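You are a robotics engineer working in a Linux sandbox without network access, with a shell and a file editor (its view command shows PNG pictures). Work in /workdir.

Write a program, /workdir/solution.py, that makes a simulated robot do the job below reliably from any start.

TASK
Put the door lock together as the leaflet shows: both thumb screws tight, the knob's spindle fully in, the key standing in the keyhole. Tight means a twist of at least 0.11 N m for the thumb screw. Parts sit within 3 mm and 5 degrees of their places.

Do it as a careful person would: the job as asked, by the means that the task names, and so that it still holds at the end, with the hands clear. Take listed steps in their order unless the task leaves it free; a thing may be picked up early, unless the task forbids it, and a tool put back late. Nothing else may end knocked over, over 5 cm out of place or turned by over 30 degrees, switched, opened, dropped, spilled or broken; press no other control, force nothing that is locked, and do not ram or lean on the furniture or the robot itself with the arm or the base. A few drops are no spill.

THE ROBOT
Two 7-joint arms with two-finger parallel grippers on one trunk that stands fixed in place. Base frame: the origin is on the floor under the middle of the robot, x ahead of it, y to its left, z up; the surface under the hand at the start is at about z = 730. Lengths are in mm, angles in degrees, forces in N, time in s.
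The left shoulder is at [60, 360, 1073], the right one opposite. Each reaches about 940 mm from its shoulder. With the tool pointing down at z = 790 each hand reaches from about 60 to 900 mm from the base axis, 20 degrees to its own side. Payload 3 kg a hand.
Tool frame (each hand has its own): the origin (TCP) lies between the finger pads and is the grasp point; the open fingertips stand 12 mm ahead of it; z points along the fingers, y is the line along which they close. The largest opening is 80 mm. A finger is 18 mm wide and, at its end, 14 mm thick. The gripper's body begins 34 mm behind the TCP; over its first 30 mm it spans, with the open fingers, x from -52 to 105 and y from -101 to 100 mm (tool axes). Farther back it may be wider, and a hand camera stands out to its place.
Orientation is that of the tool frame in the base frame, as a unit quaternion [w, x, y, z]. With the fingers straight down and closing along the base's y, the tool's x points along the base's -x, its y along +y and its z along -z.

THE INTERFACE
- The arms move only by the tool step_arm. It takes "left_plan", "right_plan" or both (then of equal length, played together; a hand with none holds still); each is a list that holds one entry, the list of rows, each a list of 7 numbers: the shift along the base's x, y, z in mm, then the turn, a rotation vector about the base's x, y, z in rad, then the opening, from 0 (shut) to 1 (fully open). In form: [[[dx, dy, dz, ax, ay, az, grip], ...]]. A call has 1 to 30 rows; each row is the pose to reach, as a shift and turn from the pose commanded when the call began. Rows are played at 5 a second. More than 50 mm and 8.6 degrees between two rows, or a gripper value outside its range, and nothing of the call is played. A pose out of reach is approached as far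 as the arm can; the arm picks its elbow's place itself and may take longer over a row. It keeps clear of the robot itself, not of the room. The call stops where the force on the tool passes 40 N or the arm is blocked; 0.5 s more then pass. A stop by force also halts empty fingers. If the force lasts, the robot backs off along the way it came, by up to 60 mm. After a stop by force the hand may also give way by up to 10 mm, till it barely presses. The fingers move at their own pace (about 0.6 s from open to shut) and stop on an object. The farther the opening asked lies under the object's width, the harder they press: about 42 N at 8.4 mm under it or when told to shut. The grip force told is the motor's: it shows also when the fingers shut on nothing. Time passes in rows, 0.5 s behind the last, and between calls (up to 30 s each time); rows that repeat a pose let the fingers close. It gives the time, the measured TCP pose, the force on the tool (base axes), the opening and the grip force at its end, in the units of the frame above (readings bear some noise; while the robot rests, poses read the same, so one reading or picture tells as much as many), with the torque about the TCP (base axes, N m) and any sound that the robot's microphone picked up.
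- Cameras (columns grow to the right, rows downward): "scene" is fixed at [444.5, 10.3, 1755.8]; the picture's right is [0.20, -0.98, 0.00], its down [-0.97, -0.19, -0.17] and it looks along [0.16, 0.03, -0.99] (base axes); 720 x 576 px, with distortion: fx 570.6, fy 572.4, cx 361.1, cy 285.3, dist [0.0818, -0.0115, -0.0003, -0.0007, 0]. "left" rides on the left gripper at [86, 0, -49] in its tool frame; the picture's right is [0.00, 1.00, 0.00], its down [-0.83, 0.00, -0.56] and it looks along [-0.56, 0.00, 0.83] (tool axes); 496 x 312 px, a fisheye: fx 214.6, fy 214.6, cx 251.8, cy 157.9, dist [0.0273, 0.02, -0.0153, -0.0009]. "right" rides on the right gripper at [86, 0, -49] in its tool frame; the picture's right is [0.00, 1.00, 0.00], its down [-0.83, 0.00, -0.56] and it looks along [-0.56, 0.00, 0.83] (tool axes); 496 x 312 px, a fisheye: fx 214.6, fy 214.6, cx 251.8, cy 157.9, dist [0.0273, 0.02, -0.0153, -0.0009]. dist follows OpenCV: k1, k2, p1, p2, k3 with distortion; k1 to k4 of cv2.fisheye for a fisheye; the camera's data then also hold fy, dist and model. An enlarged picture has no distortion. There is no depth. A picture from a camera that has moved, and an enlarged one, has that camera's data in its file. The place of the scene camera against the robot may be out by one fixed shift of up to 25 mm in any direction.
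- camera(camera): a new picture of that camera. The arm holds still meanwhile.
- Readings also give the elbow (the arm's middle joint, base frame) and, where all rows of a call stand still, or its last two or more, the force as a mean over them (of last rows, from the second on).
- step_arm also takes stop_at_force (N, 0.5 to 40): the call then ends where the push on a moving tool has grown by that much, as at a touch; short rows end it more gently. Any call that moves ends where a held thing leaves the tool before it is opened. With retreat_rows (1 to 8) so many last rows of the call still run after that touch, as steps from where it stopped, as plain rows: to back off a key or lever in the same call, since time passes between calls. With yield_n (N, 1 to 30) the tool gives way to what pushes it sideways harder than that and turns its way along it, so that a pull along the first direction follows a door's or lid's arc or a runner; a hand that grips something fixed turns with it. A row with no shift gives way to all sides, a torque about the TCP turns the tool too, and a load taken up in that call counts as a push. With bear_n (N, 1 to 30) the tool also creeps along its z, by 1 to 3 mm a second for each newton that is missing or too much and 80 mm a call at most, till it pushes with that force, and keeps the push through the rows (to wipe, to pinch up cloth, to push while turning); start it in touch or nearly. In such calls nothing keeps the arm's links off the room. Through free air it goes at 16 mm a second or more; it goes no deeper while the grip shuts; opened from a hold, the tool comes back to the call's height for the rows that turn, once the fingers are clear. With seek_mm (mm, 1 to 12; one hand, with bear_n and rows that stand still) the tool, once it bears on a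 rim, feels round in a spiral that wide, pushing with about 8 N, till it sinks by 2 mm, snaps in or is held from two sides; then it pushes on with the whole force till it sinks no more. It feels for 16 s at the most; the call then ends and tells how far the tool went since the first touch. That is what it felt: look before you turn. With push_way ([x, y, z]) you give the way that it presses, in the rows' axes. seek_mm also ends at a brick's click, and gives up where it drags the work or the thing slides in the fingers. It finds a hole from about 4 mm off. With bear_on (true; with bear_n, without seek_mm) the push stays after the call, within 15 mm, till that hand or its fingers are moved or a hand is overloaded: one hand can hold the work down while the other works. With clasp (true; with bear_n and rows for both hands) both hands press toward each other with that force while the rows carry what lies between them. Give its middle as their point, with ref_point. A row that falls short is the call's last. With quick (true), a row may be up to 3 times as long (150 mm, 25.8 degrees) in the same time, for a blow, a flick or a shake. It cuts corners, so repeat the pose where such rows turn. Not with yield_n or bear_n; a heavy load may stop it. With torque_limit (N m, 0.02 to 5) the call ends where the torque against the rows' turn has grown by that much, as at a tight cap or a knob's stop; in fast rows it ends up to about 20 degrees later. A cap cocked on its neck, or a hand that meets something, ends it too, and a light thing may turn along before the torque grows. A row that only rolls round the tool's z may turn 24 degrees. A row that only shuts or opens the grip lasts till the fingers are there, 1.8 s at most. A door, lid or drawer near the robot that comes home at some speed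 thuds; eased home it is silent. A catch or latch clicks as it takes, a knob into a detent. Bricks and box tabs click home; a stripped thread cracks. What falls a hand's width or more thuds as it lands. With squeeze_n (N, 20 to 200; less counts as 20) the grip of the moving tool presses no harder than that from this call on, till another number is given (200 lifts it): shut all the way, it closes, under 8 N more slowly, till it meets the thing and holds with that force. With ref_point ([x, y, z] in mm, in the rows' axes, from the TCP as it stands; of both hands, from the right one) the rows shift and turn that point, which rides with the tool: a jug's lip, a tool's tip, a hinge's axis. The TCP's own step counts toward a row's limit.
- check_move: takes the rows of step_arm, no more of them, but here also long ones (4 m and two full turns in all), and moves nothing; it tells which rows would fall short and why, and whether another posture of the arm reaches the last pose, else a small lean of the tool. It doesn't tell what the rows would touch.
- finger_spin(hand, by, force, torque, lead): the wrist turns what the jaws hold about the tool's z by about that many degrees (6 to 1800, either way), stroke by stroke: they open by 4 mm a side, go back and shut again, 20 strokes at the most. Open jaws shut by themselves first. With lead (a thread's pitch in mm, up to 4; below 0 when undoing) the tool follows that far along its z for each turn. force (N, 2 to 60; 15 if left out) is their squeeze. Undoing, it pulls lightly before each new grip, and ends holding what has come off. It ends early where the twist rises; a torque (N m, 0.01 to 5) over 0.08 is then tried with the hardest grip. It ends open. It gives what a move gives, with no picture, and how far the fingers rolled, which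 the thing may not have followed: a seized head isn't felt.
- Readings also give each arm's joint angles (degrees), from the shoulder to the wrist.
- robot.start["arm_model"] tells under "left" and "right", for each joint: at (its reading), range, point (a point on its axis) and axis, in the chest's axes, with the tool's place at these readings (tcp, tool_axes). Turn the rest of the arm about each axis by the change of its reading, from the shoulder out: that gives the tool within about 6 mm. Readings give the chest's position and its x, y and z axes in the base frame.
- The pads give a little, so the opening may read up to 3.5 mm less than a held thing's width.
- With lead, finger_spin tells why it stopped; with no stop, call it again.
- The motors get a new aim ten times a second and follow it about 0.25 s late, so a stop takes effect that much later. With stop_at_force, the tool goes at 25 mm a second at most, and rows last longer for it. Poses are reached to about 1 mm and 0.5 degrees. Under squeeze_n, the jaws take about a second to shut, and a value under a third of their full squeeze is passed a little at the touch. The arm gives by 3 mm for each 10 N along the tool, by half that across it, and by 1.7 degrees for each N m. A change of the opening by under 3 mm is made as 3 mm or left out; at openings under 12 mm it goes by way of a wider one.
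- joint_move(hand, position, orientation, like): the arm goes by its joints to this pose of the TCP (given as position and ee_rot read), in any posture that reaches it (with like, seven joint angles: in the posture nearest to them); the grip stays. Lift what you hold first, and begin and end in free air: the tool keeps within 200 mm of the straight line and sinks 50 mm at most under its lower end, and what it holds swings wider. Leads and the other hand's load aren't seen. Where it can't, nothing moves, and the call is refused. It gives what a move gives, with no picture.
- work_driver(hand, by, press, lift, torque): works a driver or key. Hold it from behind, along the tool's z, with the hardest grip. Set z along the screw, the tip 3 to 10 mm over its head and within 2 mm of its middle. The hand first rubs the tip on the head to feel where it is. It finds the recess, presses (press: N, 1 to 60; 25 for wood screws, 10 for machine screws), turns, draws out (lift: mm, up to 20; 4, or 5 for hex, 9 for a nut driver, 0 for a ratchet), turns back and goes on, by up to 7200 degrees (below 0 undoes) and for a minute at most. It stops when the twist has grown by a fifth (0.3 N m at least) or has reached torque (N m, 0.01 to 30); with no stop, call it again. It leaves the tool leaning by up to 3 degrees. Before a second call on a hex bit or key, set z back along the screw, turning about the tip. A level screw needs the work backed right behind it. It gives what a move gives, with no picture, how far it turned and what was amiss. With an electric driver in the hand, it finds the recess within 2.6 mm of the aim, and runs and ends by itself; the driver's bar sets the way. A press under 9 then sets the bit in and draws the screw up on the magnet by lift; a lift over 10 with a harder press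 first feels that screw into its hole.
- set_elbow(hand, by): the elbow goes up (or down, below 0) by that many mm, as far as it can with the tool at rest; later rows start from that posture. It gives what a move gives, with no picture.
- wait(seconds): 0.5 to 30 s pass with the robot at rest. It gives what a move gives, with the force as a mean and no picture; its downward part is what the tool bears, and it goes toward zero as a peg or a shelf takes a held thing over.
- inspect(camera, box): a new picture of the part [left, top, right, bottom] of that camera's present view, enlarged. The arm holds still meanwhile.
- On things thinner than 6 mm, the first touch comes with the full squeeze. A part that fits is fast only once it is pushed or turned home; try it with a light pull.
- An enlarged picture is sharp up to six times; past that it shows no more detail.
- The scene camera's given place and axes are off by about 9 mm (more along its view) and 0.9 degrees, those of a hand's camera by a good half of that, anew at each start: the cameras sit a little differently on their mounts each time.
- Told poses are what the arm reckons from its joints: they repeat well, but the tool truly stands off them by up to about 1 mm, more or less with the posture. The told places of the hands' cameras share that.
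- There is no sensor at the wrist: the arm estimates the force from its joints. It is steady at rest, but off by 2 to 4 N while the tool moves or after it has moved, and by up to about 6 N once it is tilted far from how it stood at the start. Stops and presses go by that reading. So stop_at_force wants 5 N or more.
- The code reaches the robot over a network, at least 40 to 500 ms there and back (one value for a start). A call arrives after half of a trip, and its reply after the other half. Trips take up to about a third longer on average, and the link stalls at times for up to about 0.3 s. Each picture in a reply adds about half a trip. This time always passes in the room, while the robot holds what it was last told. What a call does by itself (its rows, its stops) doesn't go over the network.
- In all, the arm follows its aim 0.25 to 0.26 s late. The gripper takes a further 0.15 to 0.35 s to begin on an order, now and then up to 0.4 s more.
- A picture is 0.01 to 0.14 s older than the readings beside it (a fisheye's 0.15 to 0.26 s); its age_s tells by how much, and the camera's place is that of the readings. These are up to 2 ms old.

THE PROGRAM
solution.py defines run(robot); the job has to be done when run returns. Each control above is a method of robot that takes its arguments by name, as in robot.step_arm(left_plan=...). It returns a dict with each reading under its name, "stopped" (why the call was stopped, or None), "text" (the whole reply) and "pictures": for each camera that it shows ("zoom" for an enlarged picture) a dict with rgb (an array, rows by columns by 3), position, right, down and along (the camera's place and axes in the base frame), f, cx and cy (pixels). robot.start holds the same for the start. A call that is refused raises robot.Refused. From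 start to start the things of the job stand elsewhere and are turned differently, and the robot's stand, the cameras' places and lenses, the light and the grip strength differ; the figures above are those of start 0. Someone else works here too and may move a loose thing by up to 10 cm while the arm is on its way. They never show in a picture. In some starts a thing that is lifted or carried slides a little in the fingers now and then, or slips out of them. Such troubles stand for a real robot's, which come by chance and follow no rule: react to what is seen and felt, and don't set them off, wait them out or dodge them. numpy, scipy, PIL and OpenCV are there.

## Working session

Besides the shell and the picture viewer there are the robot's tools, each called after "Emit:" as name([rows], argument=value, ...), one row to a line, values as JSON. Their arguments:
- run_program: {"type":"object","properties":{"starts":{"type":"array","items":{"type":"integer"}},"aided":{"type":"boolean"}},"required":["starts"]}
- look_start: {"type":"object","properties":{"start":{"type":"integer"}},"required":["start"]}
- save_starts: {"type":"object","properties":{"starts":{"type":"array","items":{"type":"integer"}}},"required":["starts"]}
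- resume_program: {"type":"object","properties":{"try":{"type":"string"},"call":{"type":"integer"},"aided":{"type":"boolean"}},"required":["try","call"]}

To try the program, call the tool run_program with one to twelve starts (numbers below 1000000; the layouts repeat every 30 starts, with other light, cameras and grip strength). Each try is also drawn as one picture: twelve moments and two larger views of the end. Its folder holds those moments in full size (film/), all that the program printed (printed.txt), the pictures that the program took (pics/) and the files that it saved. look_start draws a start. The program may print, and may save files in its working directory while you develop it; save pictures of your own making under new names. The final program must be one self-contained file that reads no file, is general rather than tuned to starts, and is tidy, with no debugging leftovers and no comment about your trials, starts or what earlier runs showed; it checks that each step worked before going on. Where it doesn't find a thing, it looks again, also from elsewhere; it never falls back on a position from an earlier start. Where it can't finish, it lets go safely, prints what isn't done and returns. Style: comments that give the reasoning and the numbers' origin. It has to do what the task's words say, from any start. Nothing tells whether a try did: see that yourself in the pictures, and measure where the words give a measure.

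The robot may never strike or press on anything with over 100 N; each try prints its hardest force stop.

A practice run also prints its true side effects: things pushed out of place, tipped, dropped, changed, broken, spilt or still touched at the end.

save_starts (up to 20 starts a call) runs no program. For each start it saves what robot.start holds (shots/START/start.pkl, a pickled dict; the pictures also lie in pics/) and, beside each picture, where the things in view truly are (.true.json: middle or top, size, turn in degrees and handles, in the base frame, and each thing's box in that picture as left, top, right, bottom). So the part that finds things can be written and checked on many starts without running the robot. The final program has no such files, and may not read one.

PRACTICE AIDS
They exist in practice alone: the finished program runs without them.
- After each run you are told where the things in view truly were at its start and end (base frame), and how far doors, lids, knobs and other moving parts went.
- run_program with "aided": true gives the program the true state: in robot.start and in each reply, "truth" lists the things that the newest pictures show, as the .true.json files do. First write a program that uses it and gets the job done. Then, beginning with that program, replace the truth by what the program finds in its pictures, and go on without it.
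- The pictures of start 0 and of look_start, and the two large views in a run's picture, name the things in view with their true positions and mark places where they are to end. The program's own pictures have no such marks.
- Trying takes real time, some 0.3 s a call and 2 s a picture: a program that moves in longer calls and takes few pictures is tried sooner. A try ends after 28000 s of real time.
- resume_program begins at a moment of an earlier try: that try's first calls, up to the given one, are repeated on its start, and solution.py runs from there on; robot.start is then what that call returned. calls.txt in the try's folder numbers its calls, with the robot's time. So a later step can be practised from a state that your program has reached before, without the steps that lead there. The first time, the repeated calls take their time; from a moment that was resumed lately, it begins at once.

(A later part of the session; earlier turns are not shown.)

```bash
cd /workdir && cat dev/brief.sh; for n in 208 27; do echo "=== $n"; grep -v '  fit' runs/047_start$n/log.txt | grep -E 'TROUBLE|STUCK|==|found again|examined|set_down|seated|screw' | cut -c1-190; done
```

```text
#!/bin/bash
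# short story of a run: drops, troubles, finds
grep -v '  fit' $1/log.txt | grep -E 'DROP|TROUBLE|STUCK|found again|truth|checkpoint|set_down|offered|heard' | grep -v -E 'found again (case|cover) .*tilt 0$' | awk '/truth/{if(prev~/found again/)printf "%s", "  <" $0; next} {printf "\n%s", $0; prev=$0}' | sed -E 's/<\[[0-9]+s c[0-9]+\] +/</g; s/  +/ /g; s/\.[0-9]+//g' | cut -c1-${2:-150}
=== 208
[199s c88] found [('leaflet', [1042.0, 235.0, 862.0], -2), ('case', [711.0, 159.0, 742.0], -90), ('cover', [780.0, -80.0, 755.0], -66), ('screw holder', [647.0, -107.0, 748.0], -86), ('thumb
[199s c88] == case left cost 0.0 at [711. 159. 742.] tilt 0 grasp [ -0.  -53.6  19. ] [ 0. -0.  0.  0.] 11.8 0 wind 56
[223s c107] set_down case [636. 120. 730.] tilt 0
[227s c108] TROUBLE the left hand did not get where it was sent (stopped in row 7 (left hand): the held thing left the tool; the commanded pose is now the measured one)
[285s c135] examined case [679.86 144.36 741.83] -> [680.06 143.3  742.46] tilt 0 s 0.65
[285s c135] found again case [680.06 143.3  742.46] tilt 0
[285s c135] == case left cost 0.0 at [680. 143. 742.] tilt 0 grasp [ -0.  -53.6  19. ] [ 0. -0.  0.  0.] 11.8 0 wind 49
[302s c151] set_down case [636. 120. 730.] tilt 0
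[316s c164] == dead bolt left cost 2.5 at [568. 234. 737.] tilt 0 grasp [60.  0. 14.] [ 0. -0.  0.  0.] 36.4 0 wind 26
[368s c207] seated dead bolt [ 0.03  0.01 -0.09  0.11 -0.05  0.13]
[368s c207] == lever left cost 1.5 at [774. 443. 751.] tilt 0 grasp [47.   0.  10.8] [ 0. -0.  0.  0.] 30.8 2.5 wind 22
[412s c244] seated lever [-0.22  0.07  0.22 -0.    0.03  0.56]
[412s c244] == lever left cost 1.5 at [784. 389. 751.] tilt 0 grasp [47.   0.  10.8] [ 0. -0.  0.  0.] 30.8 2.5 wind 30
[433s c254] TROUBLE the left hand did not get where it was sent (stopped in row 8 (left hand): the held thing left the tool; the commanded pose is now the measured one)
[448s c261] found again case [635.66 119.44 742.28] tilt 0
[488s c283] examined lever [751.01 346.05 740.13] -> [747.72 345.24 744.18] tilt 1 s 0.76
[488s c283] found again lever [747.72 345.24 744.18] tilt 1
[488s c283] == lever left cost 1.5 at [794. 335. 751.] tilt 0 grasp [47.   0.  10.8] [ 0. -0.  0.  0.] 30.8 2.5 wind 51
[542s c320] seated lever [-0.09 -0.32  0.28 -0.01 -0.07  0.42]
[542s c320] == lever left cost 18.0 at [748. 345. 744.] tilt 1 grasp [26.57  0.24 13.03] [ -1.   0.   0. -90.] 75.90006072955771 0.5 wind 31
[564s c330] set_down lever [679. 241. 730.] tilt 0
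[575s c336] == lever left cost 6.3 at [698. 260. 731.] tilt 0 grasp [47.   0.  12.9] [ 0. -0.  0.  0.] 30.8 0.5 wind 28
[618s c374] seated lever [-0.12 -0.01  0.19  0.07 -0.04  0.35]
[618s c374] == latch bolt left cost 3.5 at [682. 403. 737.] tilt 0 grasp [36.   0.  13.5] [ 0. -0.  0.  0.] 31.0 0 wind 28
[667s c424] seated latch bolt [ 0.26  0.35  0.26  0.47 -0.26 -0.08]
[667s c424] == follower left cost 8.6 at [873. 120. 738.] tilt 0 grasp [-1.61  1.61 19.78] [-19. -19.  -0. -45.] 26.8 0.5 wind 25
[686s c433] set_down follower [755. 136. 730.] tilt 0
[690s c434] TROUBLE the left hand did not get where it was sent (stopped in row 11 (left hand): the held thing left the tool; the commanded pose is now the measured one)
[706s c441] found again case [635.81 119.76 742.21] tilt 0
[748s c461] examined follower [835.53 129.9  738.05] -> [834.27 130.37 739.56] tilt 1 s 0.75
[748s c461] found again follower [834.27 130.37 739.56] tilt 1
[748s c461] == follower left cost 8.3 at [834. 130. 740.] tilt 1 grasp [-0.65  1.12 18.92] [-13.  -7.  -0. 120.] 26.8 0.5 wind 30
[771s c470] set_down follower [733. 140. 730.] tilt 0
[784s c476] == follower left cost 2.0 at [728. 140. 738.] tilt 0 grasp [-0.  -0.  24.3] [ 0. -0.  0. 75.] 26.8 0 wind 33
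[827s c512] seated follower [-0.08  0.26  0.26  0.07  0.08 -0.31]
[827s c512] == spring left cost 3.1 at [543. -18. 737.] tilt 0 grasp [-0.   0.  21.5] [ 0. -0.  0.  0.] 21.3 3 wind 8
[867s c547] seated spring [ 0.1   0.26  0.1   0.03 -0.09  0.1 ]
[883s c552] == cover right cost 2.0 at [780. -80. 755.] tilt 1 grasp [-36.05  15.05  18.3 ] [  -0.    0.    0. -113.] 34.2 0 wind 42
[943s c608] seated cover [-0.37  0.21 -0.24  0.04  0.03  0.47]
[943s c608] == thumb screw left cost 0.0 at [642. -32. 767.] tilt 0 grasp [-0.  0. 23.] [ 0. -0.  0.  0.] 25.1 0 wind 1
[968s c619] insert thumb screw
[989s c648] seated thumb screw [ 0.31  0.45  0.76  0.07 -0.02  0.24]
[994s c654] screw 18.98 [635.43 119.52] -90.7
[1165s c667] screw 14.14 [633.34 119.65] -91.9
[1165s c667] == thumb screw left cost 0.0 at [645. -77. 767.] tilt 0 grasp [-0.  0. 23.] [ 0. -0.  0.  0.] 25.1 0 wind 6
[1184s c677] insert thumb screw
[1188s c680] TROUBLE the lock is not where it was
[1188s c681] set_down thumb screw [615. 350. 731.] tilt 48
[1207s c687] find again thumb screw [608.   350.01 737.68]
[1226s c695] examined thumb screw [608.   350.01 737.68] -> [603.57 349.49 738.67] tilt 90 s 0.73
[1226s c695] found again thumb screw [603.57 349.49 738.67] tilt 90
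[1251s c702] found again cover [633.39 120.13 757.56] tilt 0
[1251s c702] find again thumb screw [603.57 349.49 738.67]
[1272s c710] examined thumb screw [603.57 349.49 738.67] -> [603.76 348.71 738.56] tilt 90 s 0.74
[1272s c710] found again thumb screw [603.76 348.71 738.56] tilt 90
[1272s c710] == thumb screw left cost 7.8 at [604. 349. 739.] tilt 90 grasp [-3.63  5.7  19.  ] [-53. -34.  -0. 122.] 22.1 1.5 wind 15
[1295s c720] insert thumb screw
[1323s c745] seated thumb screw [ 0.15  0.23  0.08 -0.04  0.   -0.09]
[1331s c748] screw 18.0 [634.01 118.34] -91.9
[1478s c759] screw 14.9 [632.36 119.81] -91.3
[1486s c763] screw 14.91 [632.48 119.89] -91.4
[1521s c769] screw 14.28 [632.2  119.45] -91.0
[1521s c769] == knob left cost 0.0 at [ 563. -181.  766.] tilt 0 grasp [-0.   0.  60.3] [ 0. -0.  0.  0.] 55.2 0 wind 23
[1562s c796] seated knob [-0.56  0.44  0.92  0.18 -0.32  0.12]
[1562s c796] == key left cost 0.0 at [ 648. -122.  773.] tilt 0 grasp [-0.  -0.  64.5] [ 0. -0.  0. 90.] 13.0 0 wind 28
[1600s c823] seated key [-0.48 -0.13 -0.05  0.02  0.36  0.33]
=== 27
[209s c87] found [('leaflet', [1087.0, 111.0, 862.0], -7), ('case', [646.0, 38.0, 741.0], 94), ('cover', [871.0, -65.0, 745.0], 94), ('screw holder', [697.0, -205.0, 747.0], -75), ('thumb sc
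[209s c87] == cover right cost 11.9 at [871. -65. 745.] tilt 8 grasp [-35.49  17.49  21.19] [-29.   7.   0.  77.] 34.2 0.5 wind 0
[238s c105] set_down cover [ 868. -350.  729.] tilt 0
[257s c114] == dead bolt right cost 12.6 at [799.  -6. 736.] tilt 0 grasp [59.79 -0.   15.92] [  0.  15.   0. 180.] 36.4 0.5 wind 6
[275s c123] set_down dead bolt [779.  38. 729.] tilt 0
[291s c129] == dead bolt right cost 2.5 at [778.  40. 736.] tilt 0 grasp [60.  0. 14.] [ 0. -0.  0.  0.] 36.4 0 wind 66
[341s c168] seated dead bolt [-0.15  0.27 -0.07 -0.16  0.02 -0.51]
[341s c168] == lever left cost 2.5 at [802. 330. 750.] tilt 0 grasp [47.  -0.  10.8] [  0.   0.   0. 180.] 30.8 2.5 wind 1
[389s c195] seated lever [-0.43  0.01  0.33 -0.   -0.05 -0.71]
[389s c195] == lever left cost 2.5 at [799. 275. 750.] tilt 0 grasp [47.  -0.  10.8] [  0.   0.   0. 180.] 30.8 2.5 wind 46
[429s c221] seated lever [-0.4  -0.14  0.35  0.05  0.03 -0.35]
[429s c221] == lever left cost 2.5 at [797. 221. 750.] tilt 0 grasp [47.  -0.  10.8] [  0.   0.   0. 180.] 30.8 2.5 wind 48
[483s c258] seated lever [-0.55 -0.2   0.56  0.    0.08 -0.34]
[483s c258] == latch bolt left cost 3.9 at [678. 241. 736.] tilt 0 grasp [34.5  0.  13.5] [ 0. -0.  0.  0.] 31.0 0.5 wind 53
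[503s c272] set_down latch bolt [652. 158. 729.] tilt 0
[522s c281] == latch bolt right cost 3.5 at [688. 160. 736.] tilt 0 grasp [36.   0.  13.5] [ 0. -0.  0.  0.] 31.0 0 wind 27
[550s c298] TROUBLE the right hand did not get where it was sent (stopped in row 7 (right hand): the held thing left the tool; the commanded pose is now the measured one)
[571s c306] found again case [645.88  38.04 741.13] tilt 0
[616s c326] examined latch bolt [683.64 148.35 736.28] -> [683.49 146.89 736.42] tilt 1 s 0.77
[616s c326] found again latch bolt [683.49 146.89 736.42] tilt 1
[616s c326] == latch bolt right cost 5.0 at [683. 147. 736.] tilt 1 grasp [36.   0.  13.5] [ 0. -0.  0.  0.] 31.0 0 wind 33
[678s c374] seated latch bolt [-0.14 -0.17 -0.29 -0.09 -0.04  0.52]
[678s c374] == follower left cost 2.0 at [590. 232. 737.] tilt 0 grasp [-0.  -0.  24.3] [ 0. -0.  0. 60.] 26.8 0 wind 21
[732s c411] seated follower [ 0.03 -0.04 -0.06  0.16  0.13 -1.09]
[732s c411] == spring left cost 17.2 at [891.  53. 736.] tilt 0 grasp [-2.37 -2.37 24.44] [  30.  -30.    0. -135.] 21.3 4.5 wind 9
[752s c420] set_down spring [739.  71. 729.] tilt 0
[765s c426] == spring left cost 3.2 at [748.  70. 736.] tilt 0 grasp [ 0.   0.  21.5] [  -0.    0.    0. -158.] 21.3 3 wind 89
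[811s c461] seated spring [-0.14 -0.12  0.25  0.03  0.09  0.32]
[827s c468] == cover right cost 5.6 at [ 868. -350.  736.] tilt 0 grasp [-36.05  15.05  18.3 ] [  -0.    0.    0. -113.] 34.2 0 wind 1
[892s c526] seated cover [ 0.14 -0.13 -0.11 -0.02 -0.09 -0.04]
[892s c526] == thumb screw right cost 0.0 at [ 678. -132.  766.] tilt 0 grasp [-0.  0. 23.] [ 0. -0.  0.  0.] 25.1 0 wind 39
[915s c536] insert thumb screw
[949s c566] seated thumb screw [ 0.38 -0.08  0.88 -0.   -0.01  0.07]
[953s c572] screw 19.07 [644.83  37.37] 94.0
[1138s c583] screw 14.57 [645.05  37.19] 93.7
[1138s c583] == thumb screw right cost 0.0 at [ 690. -176.  766.] tilt 0 grasp [-0.  0. 23.] [ 0. -0.  0.  0.] 25.1 0 wind 6
[1163s c594] insert thumb screw
[1188s c610] seated thumb screw [ 0.17  0.07  0.83 -0.03 -0.04  0.03]
[1192s c613] screw 19.24 [644.81  37.97] 94.0
[1366s c624] screw 14.03 [646.21  37.47] 94.2
[1366s c624] == knob right cost 0.0 at [ 731. -433.  766.] tilt 0 grasp [-0.   0.  60.3] [ 0. -0.  0.  0.] 55.2 0 wind 24
[1417s c656] seated knob [-0.19 -0.48  0.8   0.13 -0.28  0.37]
[1417s c656] == key right cost 0.0 at [ 701. -219.  773.] tilt 0 grasp [-0.  -0.  64.5] [ 0. -0.  0. 90.] 13.0 0 wind 14
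[1466s c683] seated key [-0.24  0.09  0.04  0.02 -0.09 -0.07]
```

```bash
cd /workdir; ls dev; wc -l dev/p*.py; cat dev/all.sh; cat dev/p7_hands.py
```

```text
all.sh
base.py
brief.sh
cal
ckpt.py
devcal.py
drops.py
dv.py
e1.py
e10.py
e11.py
e12.py
e13.py
e14.py
e15.py
e16.py
e17.py
e18.py
e19.py
e2.py
e3.py
e4.py
e5.py
e5b.py
e6.py
e7.py
e70.py
e71.py
e8.py
e9.py
ed2.py
ed3.py
fing0.pkl
fitf.py
fitm.py
he0.pkl
hooks.py
lib.py
mk.sh
montage.py
nodrop.py
old_p7.py
old_view.py
orbit0.pkl
p1_geom.py
p2_view.py
p3_models.py
p4_arm.py
p5_plan.py
p6_find.py
p7_hands.py
p8_job.py
replay.py
st.pkl
stress.py
survey0.pkl
t1.py
t10.py
t11.py
t12.py
t13.py
t14.py
t15.py
t16.py
t17.py
t18.py
t19.py
t19b.py
t2.py
t20.py
t21.py
t22.py
t23.py
t24.py
t25.py
t26.py
t27.py
t28.py
t29.py
t3.py
t30.py
t4.py
t40.py
t41.py
t42.py
t43.py
t44.py
t45.py
t46.py
t47.py
t48.py
t49.py
t5.py
t50.py
t51.py
t52.py
t53.py
t54.py
t55.py
t56.py
t57.py
t58.py
t59.py
t6.py
t60.py
t61.py
t62.py
t63.py
t64.py
t65.py
t66.py
t7.py
t70.py
t71.py
t72.py
t73.py
t74.py
t75.py
t76.py
t77.py
t78.py
t79.py
t8.py
t80.py
t9.py
tidy1.py
truth0.pkl
   259 dev/p1_geom.py
   399 dev/p2_view.py
    87 dev/p3_models.py
   252 dev/p4_arm.py
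   410 dev/p5_plan.py
   472 dev/p6_find.py
   183 dev/p7_hands.py
   310 dev/p8_job.py
  2372 total
#!/bin/bash
cd /workdir; python3 - $(ls dev/p[1-9]_*.py) "$@" <<'P'
import sys,ast
s='\n\n\n'.join(open(f).read().strip('\n') for f in sys.argv[1:])+'\n'
ast.parse(s); open('solution.py','w').write(s)
P
# ----------------------------------------------------------------------------
# Handling.
# ----------------------------------------------------------------------------


class Hands(Sight):
    """Takes things, puts them down and puts them into the lock."""

    subject = None  # the thing in work

    def shows_in_hand(self, arm):
        """Measures how the load lies in the fingers, if it can. It can only slide and turn between the pads."""
        thing = arm.load
        own = [arm.own_view(view) for view in arm.look(np.r_[thing.points - 3, thing.points + 3])]
        others = [(other.shape, inv(arm.T) @ other.T) for other in self.bench.near(thing.points, 5, [thing])
                  if other.depth(thing.points, 6) > 0]
        near, far, frame = (0.5, 0.4, 0.5, 0.6, 1.2, 1.2), (3, 0.7, 3, 1.5, 7, 4), pose(z=6)
        fit = measure(thing.shape, arm.hold, own, near, others, frame, 1)
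        slid = measure(thing.shape, arm.hold, own, far, others, frame, 3)
        if gap(slid.T, fit.T, thing.kind.skin) > 1:
            slid = measure(thing.shape, slid.T, own, near, others, frame, 1)
            fit = slid if slid.support > fit.support + 0.06 else fit
        if thing.name in ROUND:
            fit = best_yaw(thing.shape, fit, own, others)
        if fit.support > SURE:
            arm.hold, thing.T = fit.T, arm.T @ fit.T
        return fit.support > SURE

    def check_hold(self, arm):
        if not arm.holds():
            raise Trouble(f"the {arm.load.name} has left the fingers")
        if not self.shows_in_hand(arm):
            raise Trouble(f"the {arm.load.name} does not show in the fingers")

    def check_spindle(self, arm):
        """Measures how the held knob is turned. Its spindle would drag the follower round by any error, so the
        votes of all pictures since it was taken are added: they share the spindle, but not what lies behind it."""
        facing, votes = spindle_votes(arm.load.T, arm.look(apply(arm.load.T, [(0, 0, 0), (0, 0, 10)]))[0])
        arm.votes = arm.votes + votes
        arm.hold = arm.hold @ pose(yaw=wrap(facing + arm.votes.argmax() / 2, 90))
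        arm.load.T = arm.T @ arm.hold

    def check_lock(self, arm, spread):
        """Measures where the lock stands, if the load lets enough of it show."""
        lock = self.lock()
        fit = measure(lock.shape, lock.T, arm.look(lock.points, 0.55), spread, self.occluders(lock.points, lock))
        if fit.support > SURE:
            self.settle(lock, fit.T)
        elif fit.count > 150:
            raise Trouble("the lock is not where it was")

    def trim(self, arm, goal, keys):
        """The pose next to goal that puts keys (tool frame) best. The arm moves in whole
        millimetres and half degrees, so the choice is among those steps from where it stands."""
        turn = np.rint(2 * twist(goal @ inv(arm.T))[3:]) / 2
        options = []
        for yaw in (0, -0.5, 0.5):
            T = pose(*arm.T[:3, 3]) @ nudge(np.r_[0, 0, 0, turn + [0, 0, yaw]]) @ pose(*-arm.T[:3, 3]) @ arm.T
            T = pose(*np.rint((apply(goal, keys) - apply(T, keys)).mean(0))) @ T
            options.append((np.square(apply(goal, keys) - apply(T, keys))[:, :2].sum() + 0.04 * abs(yaw), T))
        return min(options, key=lambda option: option[0])[1]

    def reach_around(self, thing, move):
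        """Looks at the thing from two heights on the way down, and brings the open fingers around it."""
        arm, grasp, planned, self.subject = move.arm, move.grasp, thing.T, thing
        self.use(arm)
        low = max(28, thing.points[:, 2].max() + 8 + TIP - (thing.T @ grasp.T)[2, 3])
        tilt = 0.3 if tilt_of(thing.T) < 1.5 and thing.name not in ("cover", "key") else 1.5
        views = []
        for height, spread in ((low + 85, (3, 3, 2.5 * tilt, tilt, tilt, 3)), (low, (1, 1, 1, tilt, tilt, 1.5))):
            self.travel(arm, arm.within_reach(raised(thing.T @ grasp.T, height)), min(OPEN, move.opening + 20))
            views += arm.look(np.r_[thing.points - 8, thing.points + 8])
            if not self.locate(thing, views, spread, 3) or gap(thing.T, planned, thing.kind.skin) > 7:
                raise Trouble(f"the {thing.name} is not where it was")
        goal = self.trim(arm, thing.T @ grasp.T, np.array([(0, -10, 8), (0, 10, 8)]))
        arm.opening = move.opening
        arm.play(arm.between(arm.T, raised(goal, low)) + [raised(goal, low)] * 3)
        if arm.lower(goal, 5) > 2:
            raise Trouble(f"the fingers met something on the way down to the {thing.name}")

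    def take(self, thing, move):
        """Grips the thing, lifts it a little and sees how it lies in the fingers."""
        arm, grasp = move.arm, move.grasp
        self.reach_around(thing, move)
        hold = inv(arm.T) @ thing.T
        # Around a fallen thing a finger may catch on something else, so there the grip is first tried lightly.
        for squeeze in [FULL_SQUEEZE] if grasp in thing.kind.grasps else [LIGHT_SQUEEZE, FULL_SQUEEZE]:
            arm.open_to(0, squeeze)
            if not -4.5 < arm.width - grasp.width < 2.5 or arm.width < 0.2:
                raise Trouble(f"the fingers closed to {arm.width:.1f} mm, not on the {thing.name}")
        # Closing has centred it between the pads, and a round thing also in their grooves.
        x, y, _ = apply(hold @ grasp.T, [0, 0, 6])
        arm.grab(thing, pose(-x if thing.kind.axis and not grasp.leans else 0, -y) @ hold)
        thing.seat = None
        for giver in self.arms:
            if giver is not arm and giver.load is thing:
                giver.load = None
                giver.open_to(40)
                giver.reach(giver.T @ pose(z=-110), step=15)
                self.park(giver)
        arm.reach(raised(arm.T, 14), step=4)
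        arm.reach(raised(arm.T, max(0, self.bench.depth(thing.points, 2, [thing]) + 8)), step=6)
        self.check_hold(arm)

    def let_go(self, arm, width, side=1.5):
        arm.load = None
        arm.open_to(width + 2 * side)
        if tilt_of(arm.T) < 132:  # a hand that lies flat has the thing over its fingers
            arm.reach(arm.T @ pose(z=-28), step=6)
        self.rise(arm)

    def rise(self, arm):
        """Straight up, till the fingers are well over the thing in work."""
        arm.reach(raised(arm.T, np.clip(self.subject.points[:, 2].max() + 8 + TIP - arm.T[2, 3], 30, 60)), step=8)

    def set_down(self, move):
        """Puts the load on the table at the move's goal. If it is to tip over there, sees how it has come to lie."""
        arm, thing, tips = move.arm, move.arm.load, tilt_of(move.goal) > 1
        if tips:  # here the hand's pose has to be as planned, not the thing's
            move.goal = move.goal @ move.grasp.T @ arm.hold
            move.goal = raised(move.goal, max(0, self.bench.table - apply(move.goal, thing.shape.points)[:, 2].min()))
        self.travel(arm, raised(move.goal, 20) @ inv(arm.hold))
        self.check_hold(arm)
        goal = raised(move.goal, move.drop) @ inv(arm.hold)
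        arm.reach(raised(goal, 18))
        if arm.lower(goal, 3) > 3.5 and arm.holds():
            self.add("something", pose(*apply(move.goal, thing.shape.middle)[:2], self.bench.table))
            raise Trouble(f"something lies where the {thing.name} was to go")
        self.settle(thing, move.goal)
        self.let_go(arm, move.grasp.width, 3)
        if tips:
            self.find_again(thing)

    def offer(self, arm):
        """The key cannot be stood on the table. So the hand that has picked it up holds it upright for the other.
        It points across, since a level hand that points ahead has its wrist's joints at their ends; and it stays
        230 mm up, where the wrist (which may hang 145 mm under the tool's axis) clears the tallest part."""
        x, y, _ = inv(arm.hold)[:3, 2]
        goal = pose(640, 0, self.bench.table + 230, -100 * arm.side - math.degrees(math.atan2(y, x))) @ inv(arm.hold)
        arm.reach(arm.within_reach(raised(arm.T, goal[2, 3] - arm.T[2, 3])), goal, step=30)
        self.check_hold(arm)

    def insert(self, move, seat):
        """Lowers the load into its seat (a pose in the case's frame), still holding it. Where it lands
        on a rim, it feels for the way in. Failing that, it is lifted and tried again, then a little to each side."""
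        arm, thing = move.arm, move.arm.load

        def tool(height, aside=(0, 0)):
            return raised(self.case.T @ pose(*aside) @ seat, height) @ inv(arm.hold)

        def check(spread, free=True):
            self.check_hold(arm)
            if free and thing.name == "knob":
                self.check_spindle(arm)
            self.check_lock(arm, spread)

        clear = max(0, self.bench.depth(apply(self.case.T @ seat, thing.kind.skin), 4, [thing])) + 4
        self.travel(arm, arm.within_reach(tool(clear + 15)))
        check((2, 2, 1, 0.15, 0.15, 1))
        for aside in ((0, 0), (0, 0), *circle(0.7, n=4)):
            arm.reach(tool(clear), step=15)
            check((0.4, 0.4, 0.4, 0.1, 0.1, 0.3))
            held = Grasp(inv(arm.hold), move.grasp.width)
            if gap(held.T, move.grasp.T, FINGER_POINTS) > 1.5:  # it has slid, and may have to be let go higher
                drops = *thing.kind.drops, thing.kind.drops[-1] + 1.5
                release = self.bench.release(arm, thing, held, self.case.T @ seat, drops)
                if not release:
                    raise Trouble(f"the {thing.name} has slid too far in the fingers")
                move.drop = release[1]
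            goal = self.trim(arm, tool(move.drop, aside), apply(arm.hold, thing.kind.keys))
            arm.go(raised(goal, round(arm.T[2, 3] - goal[2, 3])))
            landed = arm.lower(goal, 2) > 2
            # Pictures and arm together can miss by more than the 0.7 mm of play. Feeling may drag the case a little.
            if landed:
                arm.play([arm.T] * 2, bear_n=7, seek_mm=2, push_way=[0, 0, -1])
            check((3, 3, 0.4, 0.1, 0.1, 1.5) if landed else (0.6, 0.6, 0.4, 0.1, 0.1, 0.5), free=False)
            over = apply(inv(self.case.T) @ thing.T, thing.kind.keys) - apply(seat, thing.kind.keys)
            if over[:, 2].max() < max(move.drop + 1.3, 2.5):  # whatever a part can land on is 3 mm high or more
                return
            arm.reach(raised(arm.T, max(0, clear - over[:, 2].min())), step=4)
        raise Trouble(f"the {thing.name} does not go in")
```

```bash
cd /workdir; cat dev/p8_job.py
```

```text
# ----------------------------------------------------------------------------
# The job.
# ----------------------------------------------------------------------------

# A screw meets its thread with the tip 18.8 mm up, and is home at 14.5 mm. The thread is M5 x 0.8.
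THREAD, HOME, PITCH = 18.8, 14.5, 0.8
# N m: a fifth over the 0.11 asked for; or only just over it, should the pads slip on the head before that.
TIGHT, JUST_TIGHT = 0.13, 0.115
# The leaflet's steps: each part with its seat in the case's frame.
STEPS = [("dead bolt", pose(27.7, -13, FLOOR)), *(("lever", pose(*PIVOT, FLOOR + 2.85 * k)) for k in (1, 2, 3)),
         ("latch bolt", pose(52.3, 34.1, FLOOR)), ("follower", pose(*HUB, FLOOR)), ("spring", pose(*SPRING_PIN, FLOOR)),
         ("cover", pose(z=RIM)), *(("thumb screw", pose(*at, THREAD - 0.5)) for at in BOSSES),
         ("knob", pose(*HUB, 6.1)), ("key", pose(*KEYHOLE, FLOOR))]
INSIDE, ON_TOP = range(0, 7), range(3, 7)  # the steps under the cover; those of them whose parts stay in sight


class Job(Hands):
    """The leaflet's steps in their order, each repeated till it is seen to be done."""

    def __init__(self, robot):
        super().__init__(robot)
        self.fitted = {}  # the number of each step that is done, and its part
        self.attempt = 0  # how often the present step has been tried before
        self.place = None  # where the case was put for the work

    def persist(self, step, *arguments):
        """Repeats a step till it tells that it is done; after trouble, finds out how things stand first.
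        Even a dead end gets two more goes, since it may rest on a wrong measure."""
        troubled, last, dead_ends, self.bench.unrest = False, "it does not come right", 0, 0
        for self.attempt in range(15):
            try:
                if troubled:
                    self.recover()
                troubled = False
                if step(*arguments):
                    return
            except (Trouble, IndexError, ValueError) as trouble:  # the last two: nothing at all found in a picture
                self.bench.unrest += 2 * (self.attempt > 0)
                troubled, last, dead_ends = True, trouble, dead_ends + isinstance(trouble, Stuck)
                if dead_ends > 2:
                    break
                print(f"Trying again: {trouble}.")
        raise Stuck(last)

    def put_away(self, arm):
        """Sets the load down on a free place near by."""
        thing = arm.load
        self.use(arm)
        arm.reach(raised(arm.T, max(0, self.bench.depth(thing.points, 2, [thing]) + 8)), step=5)
        held = Move(0, arm, Grasp(inv(arm.hold), arm.gripped + 1), 0)
        stands = thing.kind.lies is None
        move = (stands and self.bench.detour(thing, [held], thing.middle)) or self.bench.righting(thing, [held])
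        if move and self.shows_in_hand(arm):
            return self.set_down(move)
        # It has turned in the fingers and may hang down: so it is carried high, and lowered till it touches.
        spot = np.r_[self.bench.clearing(thing, [arm]), self.bench.table + TIP]
        goal = move.goal @ move.grasp.T if move else pose(*spot - arm.T[:3, 3]) @ arm.T
        high = self.bench.table + 110 + thing.shape.radius
        arm.reach(*(arm.within_reach(raised(T, high - T[2, 3])) for T in (arm.T, goal)))
        arm.lower(goal, 5)
        self.let_go(arm, arm.gripped, 4)

    def recover(self):
        """Empties the hands, then makes sure of the thing in work, of a holder next to it and of the lock."""
        for arm in sorted(self.arms, key=Arm.holds):
            if arm.holds():
                self.put_away(arm)
            elif arm.T[2, 3] < self.bench.table + 330:  # low enough to have its fingers around something
                arm.load = None
                arm.open_to(max(arm.width + 5, arm.opening))
                arm.go(raised(arm.T, 40), step=8)
            arm.load = None
        if self.subject:
            for thing in self.bench.near(self.subject.points, 0):
                if "holder" in thing.name and thing.depth(self.subject.points, 20) > -10:
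                    self.check_holder(thing)
            for thing in dict.fromkeys([self.lock(), self.subject]):
                self.find_again(thing)

    def get_bearings(self):
        """Calibrates both cameras and finds the things; a further go looks from other stands."""
        self.case, self.bench.things, shots, views = None, [], {}, []
        for arm in self.arms:
            self.use(arm)
            self.find_tool(arm)
            shots[arm] = self.see_fingers(arm)
            views += self.survey(arm, (650, 700, 610)[self.attempt % 3])
        self.case, heights = self.add("case", self.find_case(views)[0]), []
        for arm in self.arms[::-1]:
            if not self.calibrate(arm, shots[arm]):
                raise Trouble("the case does not show from near by")
            heights.append(self.case.T[2, 3])
        self.bench.table = float(np.mean(heights))
        self.find_parts(views)
        return True

    def set_aside(self, thing, place):
        """Takes a loose part off another, or out of the room that the work at place needs."""
        bench, self.subject = self.bench, thing
        bench.reserved = Thing("workplace", place)
        move = bench.detour(thing, bench.takes(thing), thing.middle) or bench.righting(thing, bench.takes(thing))
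        bench.reserved = None
        if not move:
            raise Stuck(f"there is no place to set the {thing.name} aside")
        self.take(thing, move)
        self.set_down(move)

    def find_missing(self):
        """Searches again for a part that the first look missed; it may lie under the cover."""
        missing = [name for name in LOOSE if not self.bench.all(name)]
        if missing:
            T = self.search(missing[0])
            if T is None:
                self.set_aside(self.bench.all("cover")[0], self.bench.all("cover")[0].T)
                T = self.search(missing[0])
            if T is None:
                raise Stuck(f"the {missing[0]} cannot be found")
            self.add(missing[0], T)
        return len(missing) < 2

    def make_room(self):
        """Takes the cover off any part that it lies on, and brings the case where both hands reach all of it."""
        bench, case, cover = self.bench, self.case, self.bench.all("cover")[0]
        place, blocking = bench.workplace(case)
        if place is None:
            raise Stuck("there is no room to work")
        loose = [thing for thing in bench.things if thing.name in LOOSE and thing is not cover]
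        if any(cover.depth(thing.points, 0) > 0 for thing in loose):
            blocking = [cover]
        if blocking:
            self.set_aside(blocking[0], place)
            return False
        if place is not case.T:
            move = bench.cheapest(case, bench.takes(case)[:10], [place], [0])
            if not move:
                raise Trouble("the case cannot be brought to its place")
            self.take(case, move)
            self.set_down(move)
            self.check_lock(move.arm, (2, 2, 1, 0.15, 0.15, 1))
        self.place = case.T
        return True

    def sits(self, thing, seat):
        """Whether a part is well within the 3 mm and 5 degrees allowed; if so, it is noted as part of the lock."""
        off = twist(inv(self.case.T @ seat) @ thing.T)
        off[5] *= len(thing.kind.turns) == 1  # a round part's yaw does not show
        # Only a screw can sink under its seat; else, what reads so is the picture's error along the line of sight.
        deep = 3 + (THREAD - HOME) * (thing.name == "thumb screw")
        lean = 5 if thing.name == "key" else 3.5  # the key is free to lean in its hole
        if norm(off[:2]) < 2 and -deep < off[2] < 2 and norm(off[3:]) < lean and abs(off[5]) < 3:
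            thing.seat = seat @ pose(*off[:2], 0, off[5])
            thing.T = self.case.T @ thing.seat
        return thing.seat is not None

    def install(self, name, seat):
        """One go at a step: the part into its seat, or else to a place where it can be taken better."""
        if self.lock() is self.case and gap(self.case.T, self.place, self.case.kind.keys) > 25:  # someone has moved it
            self.make_room()
            return False
        bench, goals = self.bench, [self.case.T @ seat @ pose(yaw=turn) for turn in KINDS[name].turns]
        loose = [thing for thing in bench.all(name) if thing.seat is None]
        if any(self.sits(thing, seat) for thing in loose):
            return True
        # A part that has ended up on the lock comes first: it is in the way of the others.
        loose = [thing for thing in loose if bench.covers(self.case, self.case.T, [thing])] or loose
        routes = [route for route in ((*bench.route(thing, goals), thing) for thing in loose) if route[0]]
        if not routes:
            self.subject = loose[0]
            raise Stuck(f"no hand can bring the {name} to its place")
        move, final, thing = min(routes, key=lambda route: route[0].cost + 5 * (not route[1]))
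        arm = move.arm
        self.take(thing, move)
        if not final:
            if move.goal is None:
                self.offer(arm)
            else:
                self.set_down(move)
            return False
        if name == "knob":  # only now does it show how the spindle is turned
            self.check_spindle(arm)
            move = bench.cheapest(thing, [Move(0, arm, Grasp(inv(arm.hold), move.grasp.width), 0)], goals, [0])
            if not move:
                raise Trouble("the knob cannot be put in as it is held")
        seat = inv(self.case.T) @ move.goal
        self.insert(move, seat)
        self.let_go(arm, move.grasp.width)
        self.check_lock(arm, (0.6, 0.6, 0.5, 0.1, 0.1, 0.5))
        thing.T = self.case.T @ seat
        if not self.locate(thing, arm.look(np.r_[thing.points - 3, thing.points + 3]), (1, 1, 1, 1, 1, 3), 3):
            raise Trouble(f"the {name} does not show in its seat")
        return self.sits(thing, seat)

    def screw_height(self, arm, screw):
        """Measures how high a screw stands in its hole, from the hand above it."""
        self.check_lock(arm, (2, 2, 0.5, 0.1, 0.1, 1.5))
        views = arm.look(np.r_[screw.points - 4, screw.points + 4])
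        # The cover has a millimetre of play about the screw. That is left free across the line
        # of sight only: along it, one picture cannot tell a shift from a change of height.
        fit = measure(SCREW, screw.T, views, (0.3, 1, 2.5, 0.3, 0.3, 0.1), self.occluders(screw.points, screw),
                      pose(*screw.middle, lean_and_heading(arm.T)[1]))
        if fit.support < SURE:
            screw.seat = None
            raise Trouble("a thumb screw does not show in its hole")
        screw.seat = pose(*(inv(self.case.T) @ fit.T)[:3, 3])
        screw.T = self.case.T @ screw.seat
        return screw.seat[2, 3]

    def newest(self):
        """The part that is in its seat while its step is still open, if there is one."""
        return next((thing for thing in self.bench.things
                     if thing.seat is not None and thing not in self.fitted.values()), None)

    def tighten(self, name, seat):
        """One go at turning a screw home: done when the wrist has felt the twist and the head is seen to be down."""
        if not self.newest() and not self.install(name, seat):
            return False
        screw = self.subject = self.newest()
        moves = [move for move in self.bench.takes(screw) if not move.grasp.leans]
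        if not moves:
            raise Stuck("no hand can reach a thumb screw")
        move = min(moves, key=lambda move: move.cost + abs(move.arm.roll(screw.T @ move.grasp.T)[0]) / 60
                   + norm(move.arm.T[:3, 3] - screw.middle) / 200)
        arm = move.arm
        self.use(arm)
        self.travel(arm, raised(screw.T @ move.grasp.T, 30), 26)
        upright = hand_at((0, 0, 0), lean_and_heading(arm.T)[1])
        height = self.screw_height(arm, screw)
        goal = self.trim(arm, pose(*apply(screw.T, move.grasp.T[:3, 3])) @ upright, np.zeros((1, 3)))
        arm.go(raised(goal, 30))
        if arm.lower(goal, 5) > 2:
            raise Trouble("the fingers met something on the way down to a thumb screw")
        # A turn more than it should take; no more, since slipping pads climb off the head.
        left, stopped = 360 * (max(0, height - HOME) / PITCH + 1), None
        while left > 30 and not stopped:
            arm.call("finger_spin", hand=arm.name, by=float(min(left, 900)), lead=PITCH,
                     torque=TIGHT if self.attempt < 4 else JUST_TIGHT)
            left -= max(arm.reply["fingers rolled"], 90)
            stopped = arm.reply["stopped"]
        felt = "torque asked for" in str(stopped)
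        arm.opening = max(arm.width, 24)
        self.rise(arm)
        height = self.screw_height(arm, screw)
        return felt and height < HOME + 1.2

    def carry_out(self, step):
        name, seat = STEPS[step]
        self.persist(self.install, name, seat)
        if name == "thumb screw":
            self.persist(self.tighten, name, seat)
        self.fitted[step] = self.newest()

    def complete(self, steps):
        for step in steps:
            if step not in self.fitted:
                self.carry_out(step)

    def review(self, steps):
        """Looks the lock over from two sides, since one step may have shifted another's part.
        Where a part shows better somewhere off its seat, or not at all, its step is open again."""
        lock = self.subject = self.lock()
        parts = {step: self.fitted[step] for step in steps if step in self.fitted}
        views = self.close_views(np.vstack([thing.points for thing in (lock, *parts.values())]), 2, 220, widest=0.46)
        if not self.locate(lock, views, LEVEL):
            raise Trouble("the lock is not where it was")
        for step, part in parts.items():
            others = self.occluders(part.points, part)
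            there, off = (measure(part.shape, part.T, views, spread, others, tries=3)
                          for spread in ((0.6, 0.6, 0.4, 0.4, 0.4, 0.8), (3, 3, 0.5, 0.4, 0.4, 5)))
            if part.name in ROUND:
                off = best_yaw(part.shape, off, views, others, ALL_TURNS)
            shifted = gap(off.T, part.T, part.kind.skin) > 2.5 and off.support > there.support + 0.08
            if shifted or max(there.support, off.support) < 0.8 * SURE:
                print(f"The {part.name} seems to be off its seat.")
                part.seat, self.subject = None, self.fitted.pop(step)
                self.find_again(part)
        return True

    def assemble(self):
        self.complete(INSIDE)
        self.persist(self.review, ON_TOP)
        self.complete(range(len(STEPS)))

    def run(self):
        for step in (self.get_bearings, self.find_missing, self.make_room):
            self.persist(step)
        self.assemble()

    def withdraw(self):
        """Lets go of what is still held, as low as it will go, and takes both hands away."""
        for arm in self.arms:
            try:
                if arm.holds():
                    arm.lower(raised(arm.T, self.bench.table - arm.T[2, 3]), 4)
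                    self.let_go(arm, arm.width, 4)
                arm.load = None
                self.park(arm)
            except Trouble as trouble:
                print(f"While withdrawing: {trouble}.")


def run(robot):
    job = Job(robot)
    try:
        job.run()
        print("The lock is put together.")
    except Stuck as reason:
        left = [name for step, (name, _) in enumerate(STEPS) if step not in job.fitted]
        print(f"Stopped, because {reason}. Not done: {', '.join(left) or 'the last look at the lock'}.")
    finally:
        job.withdraw()
```

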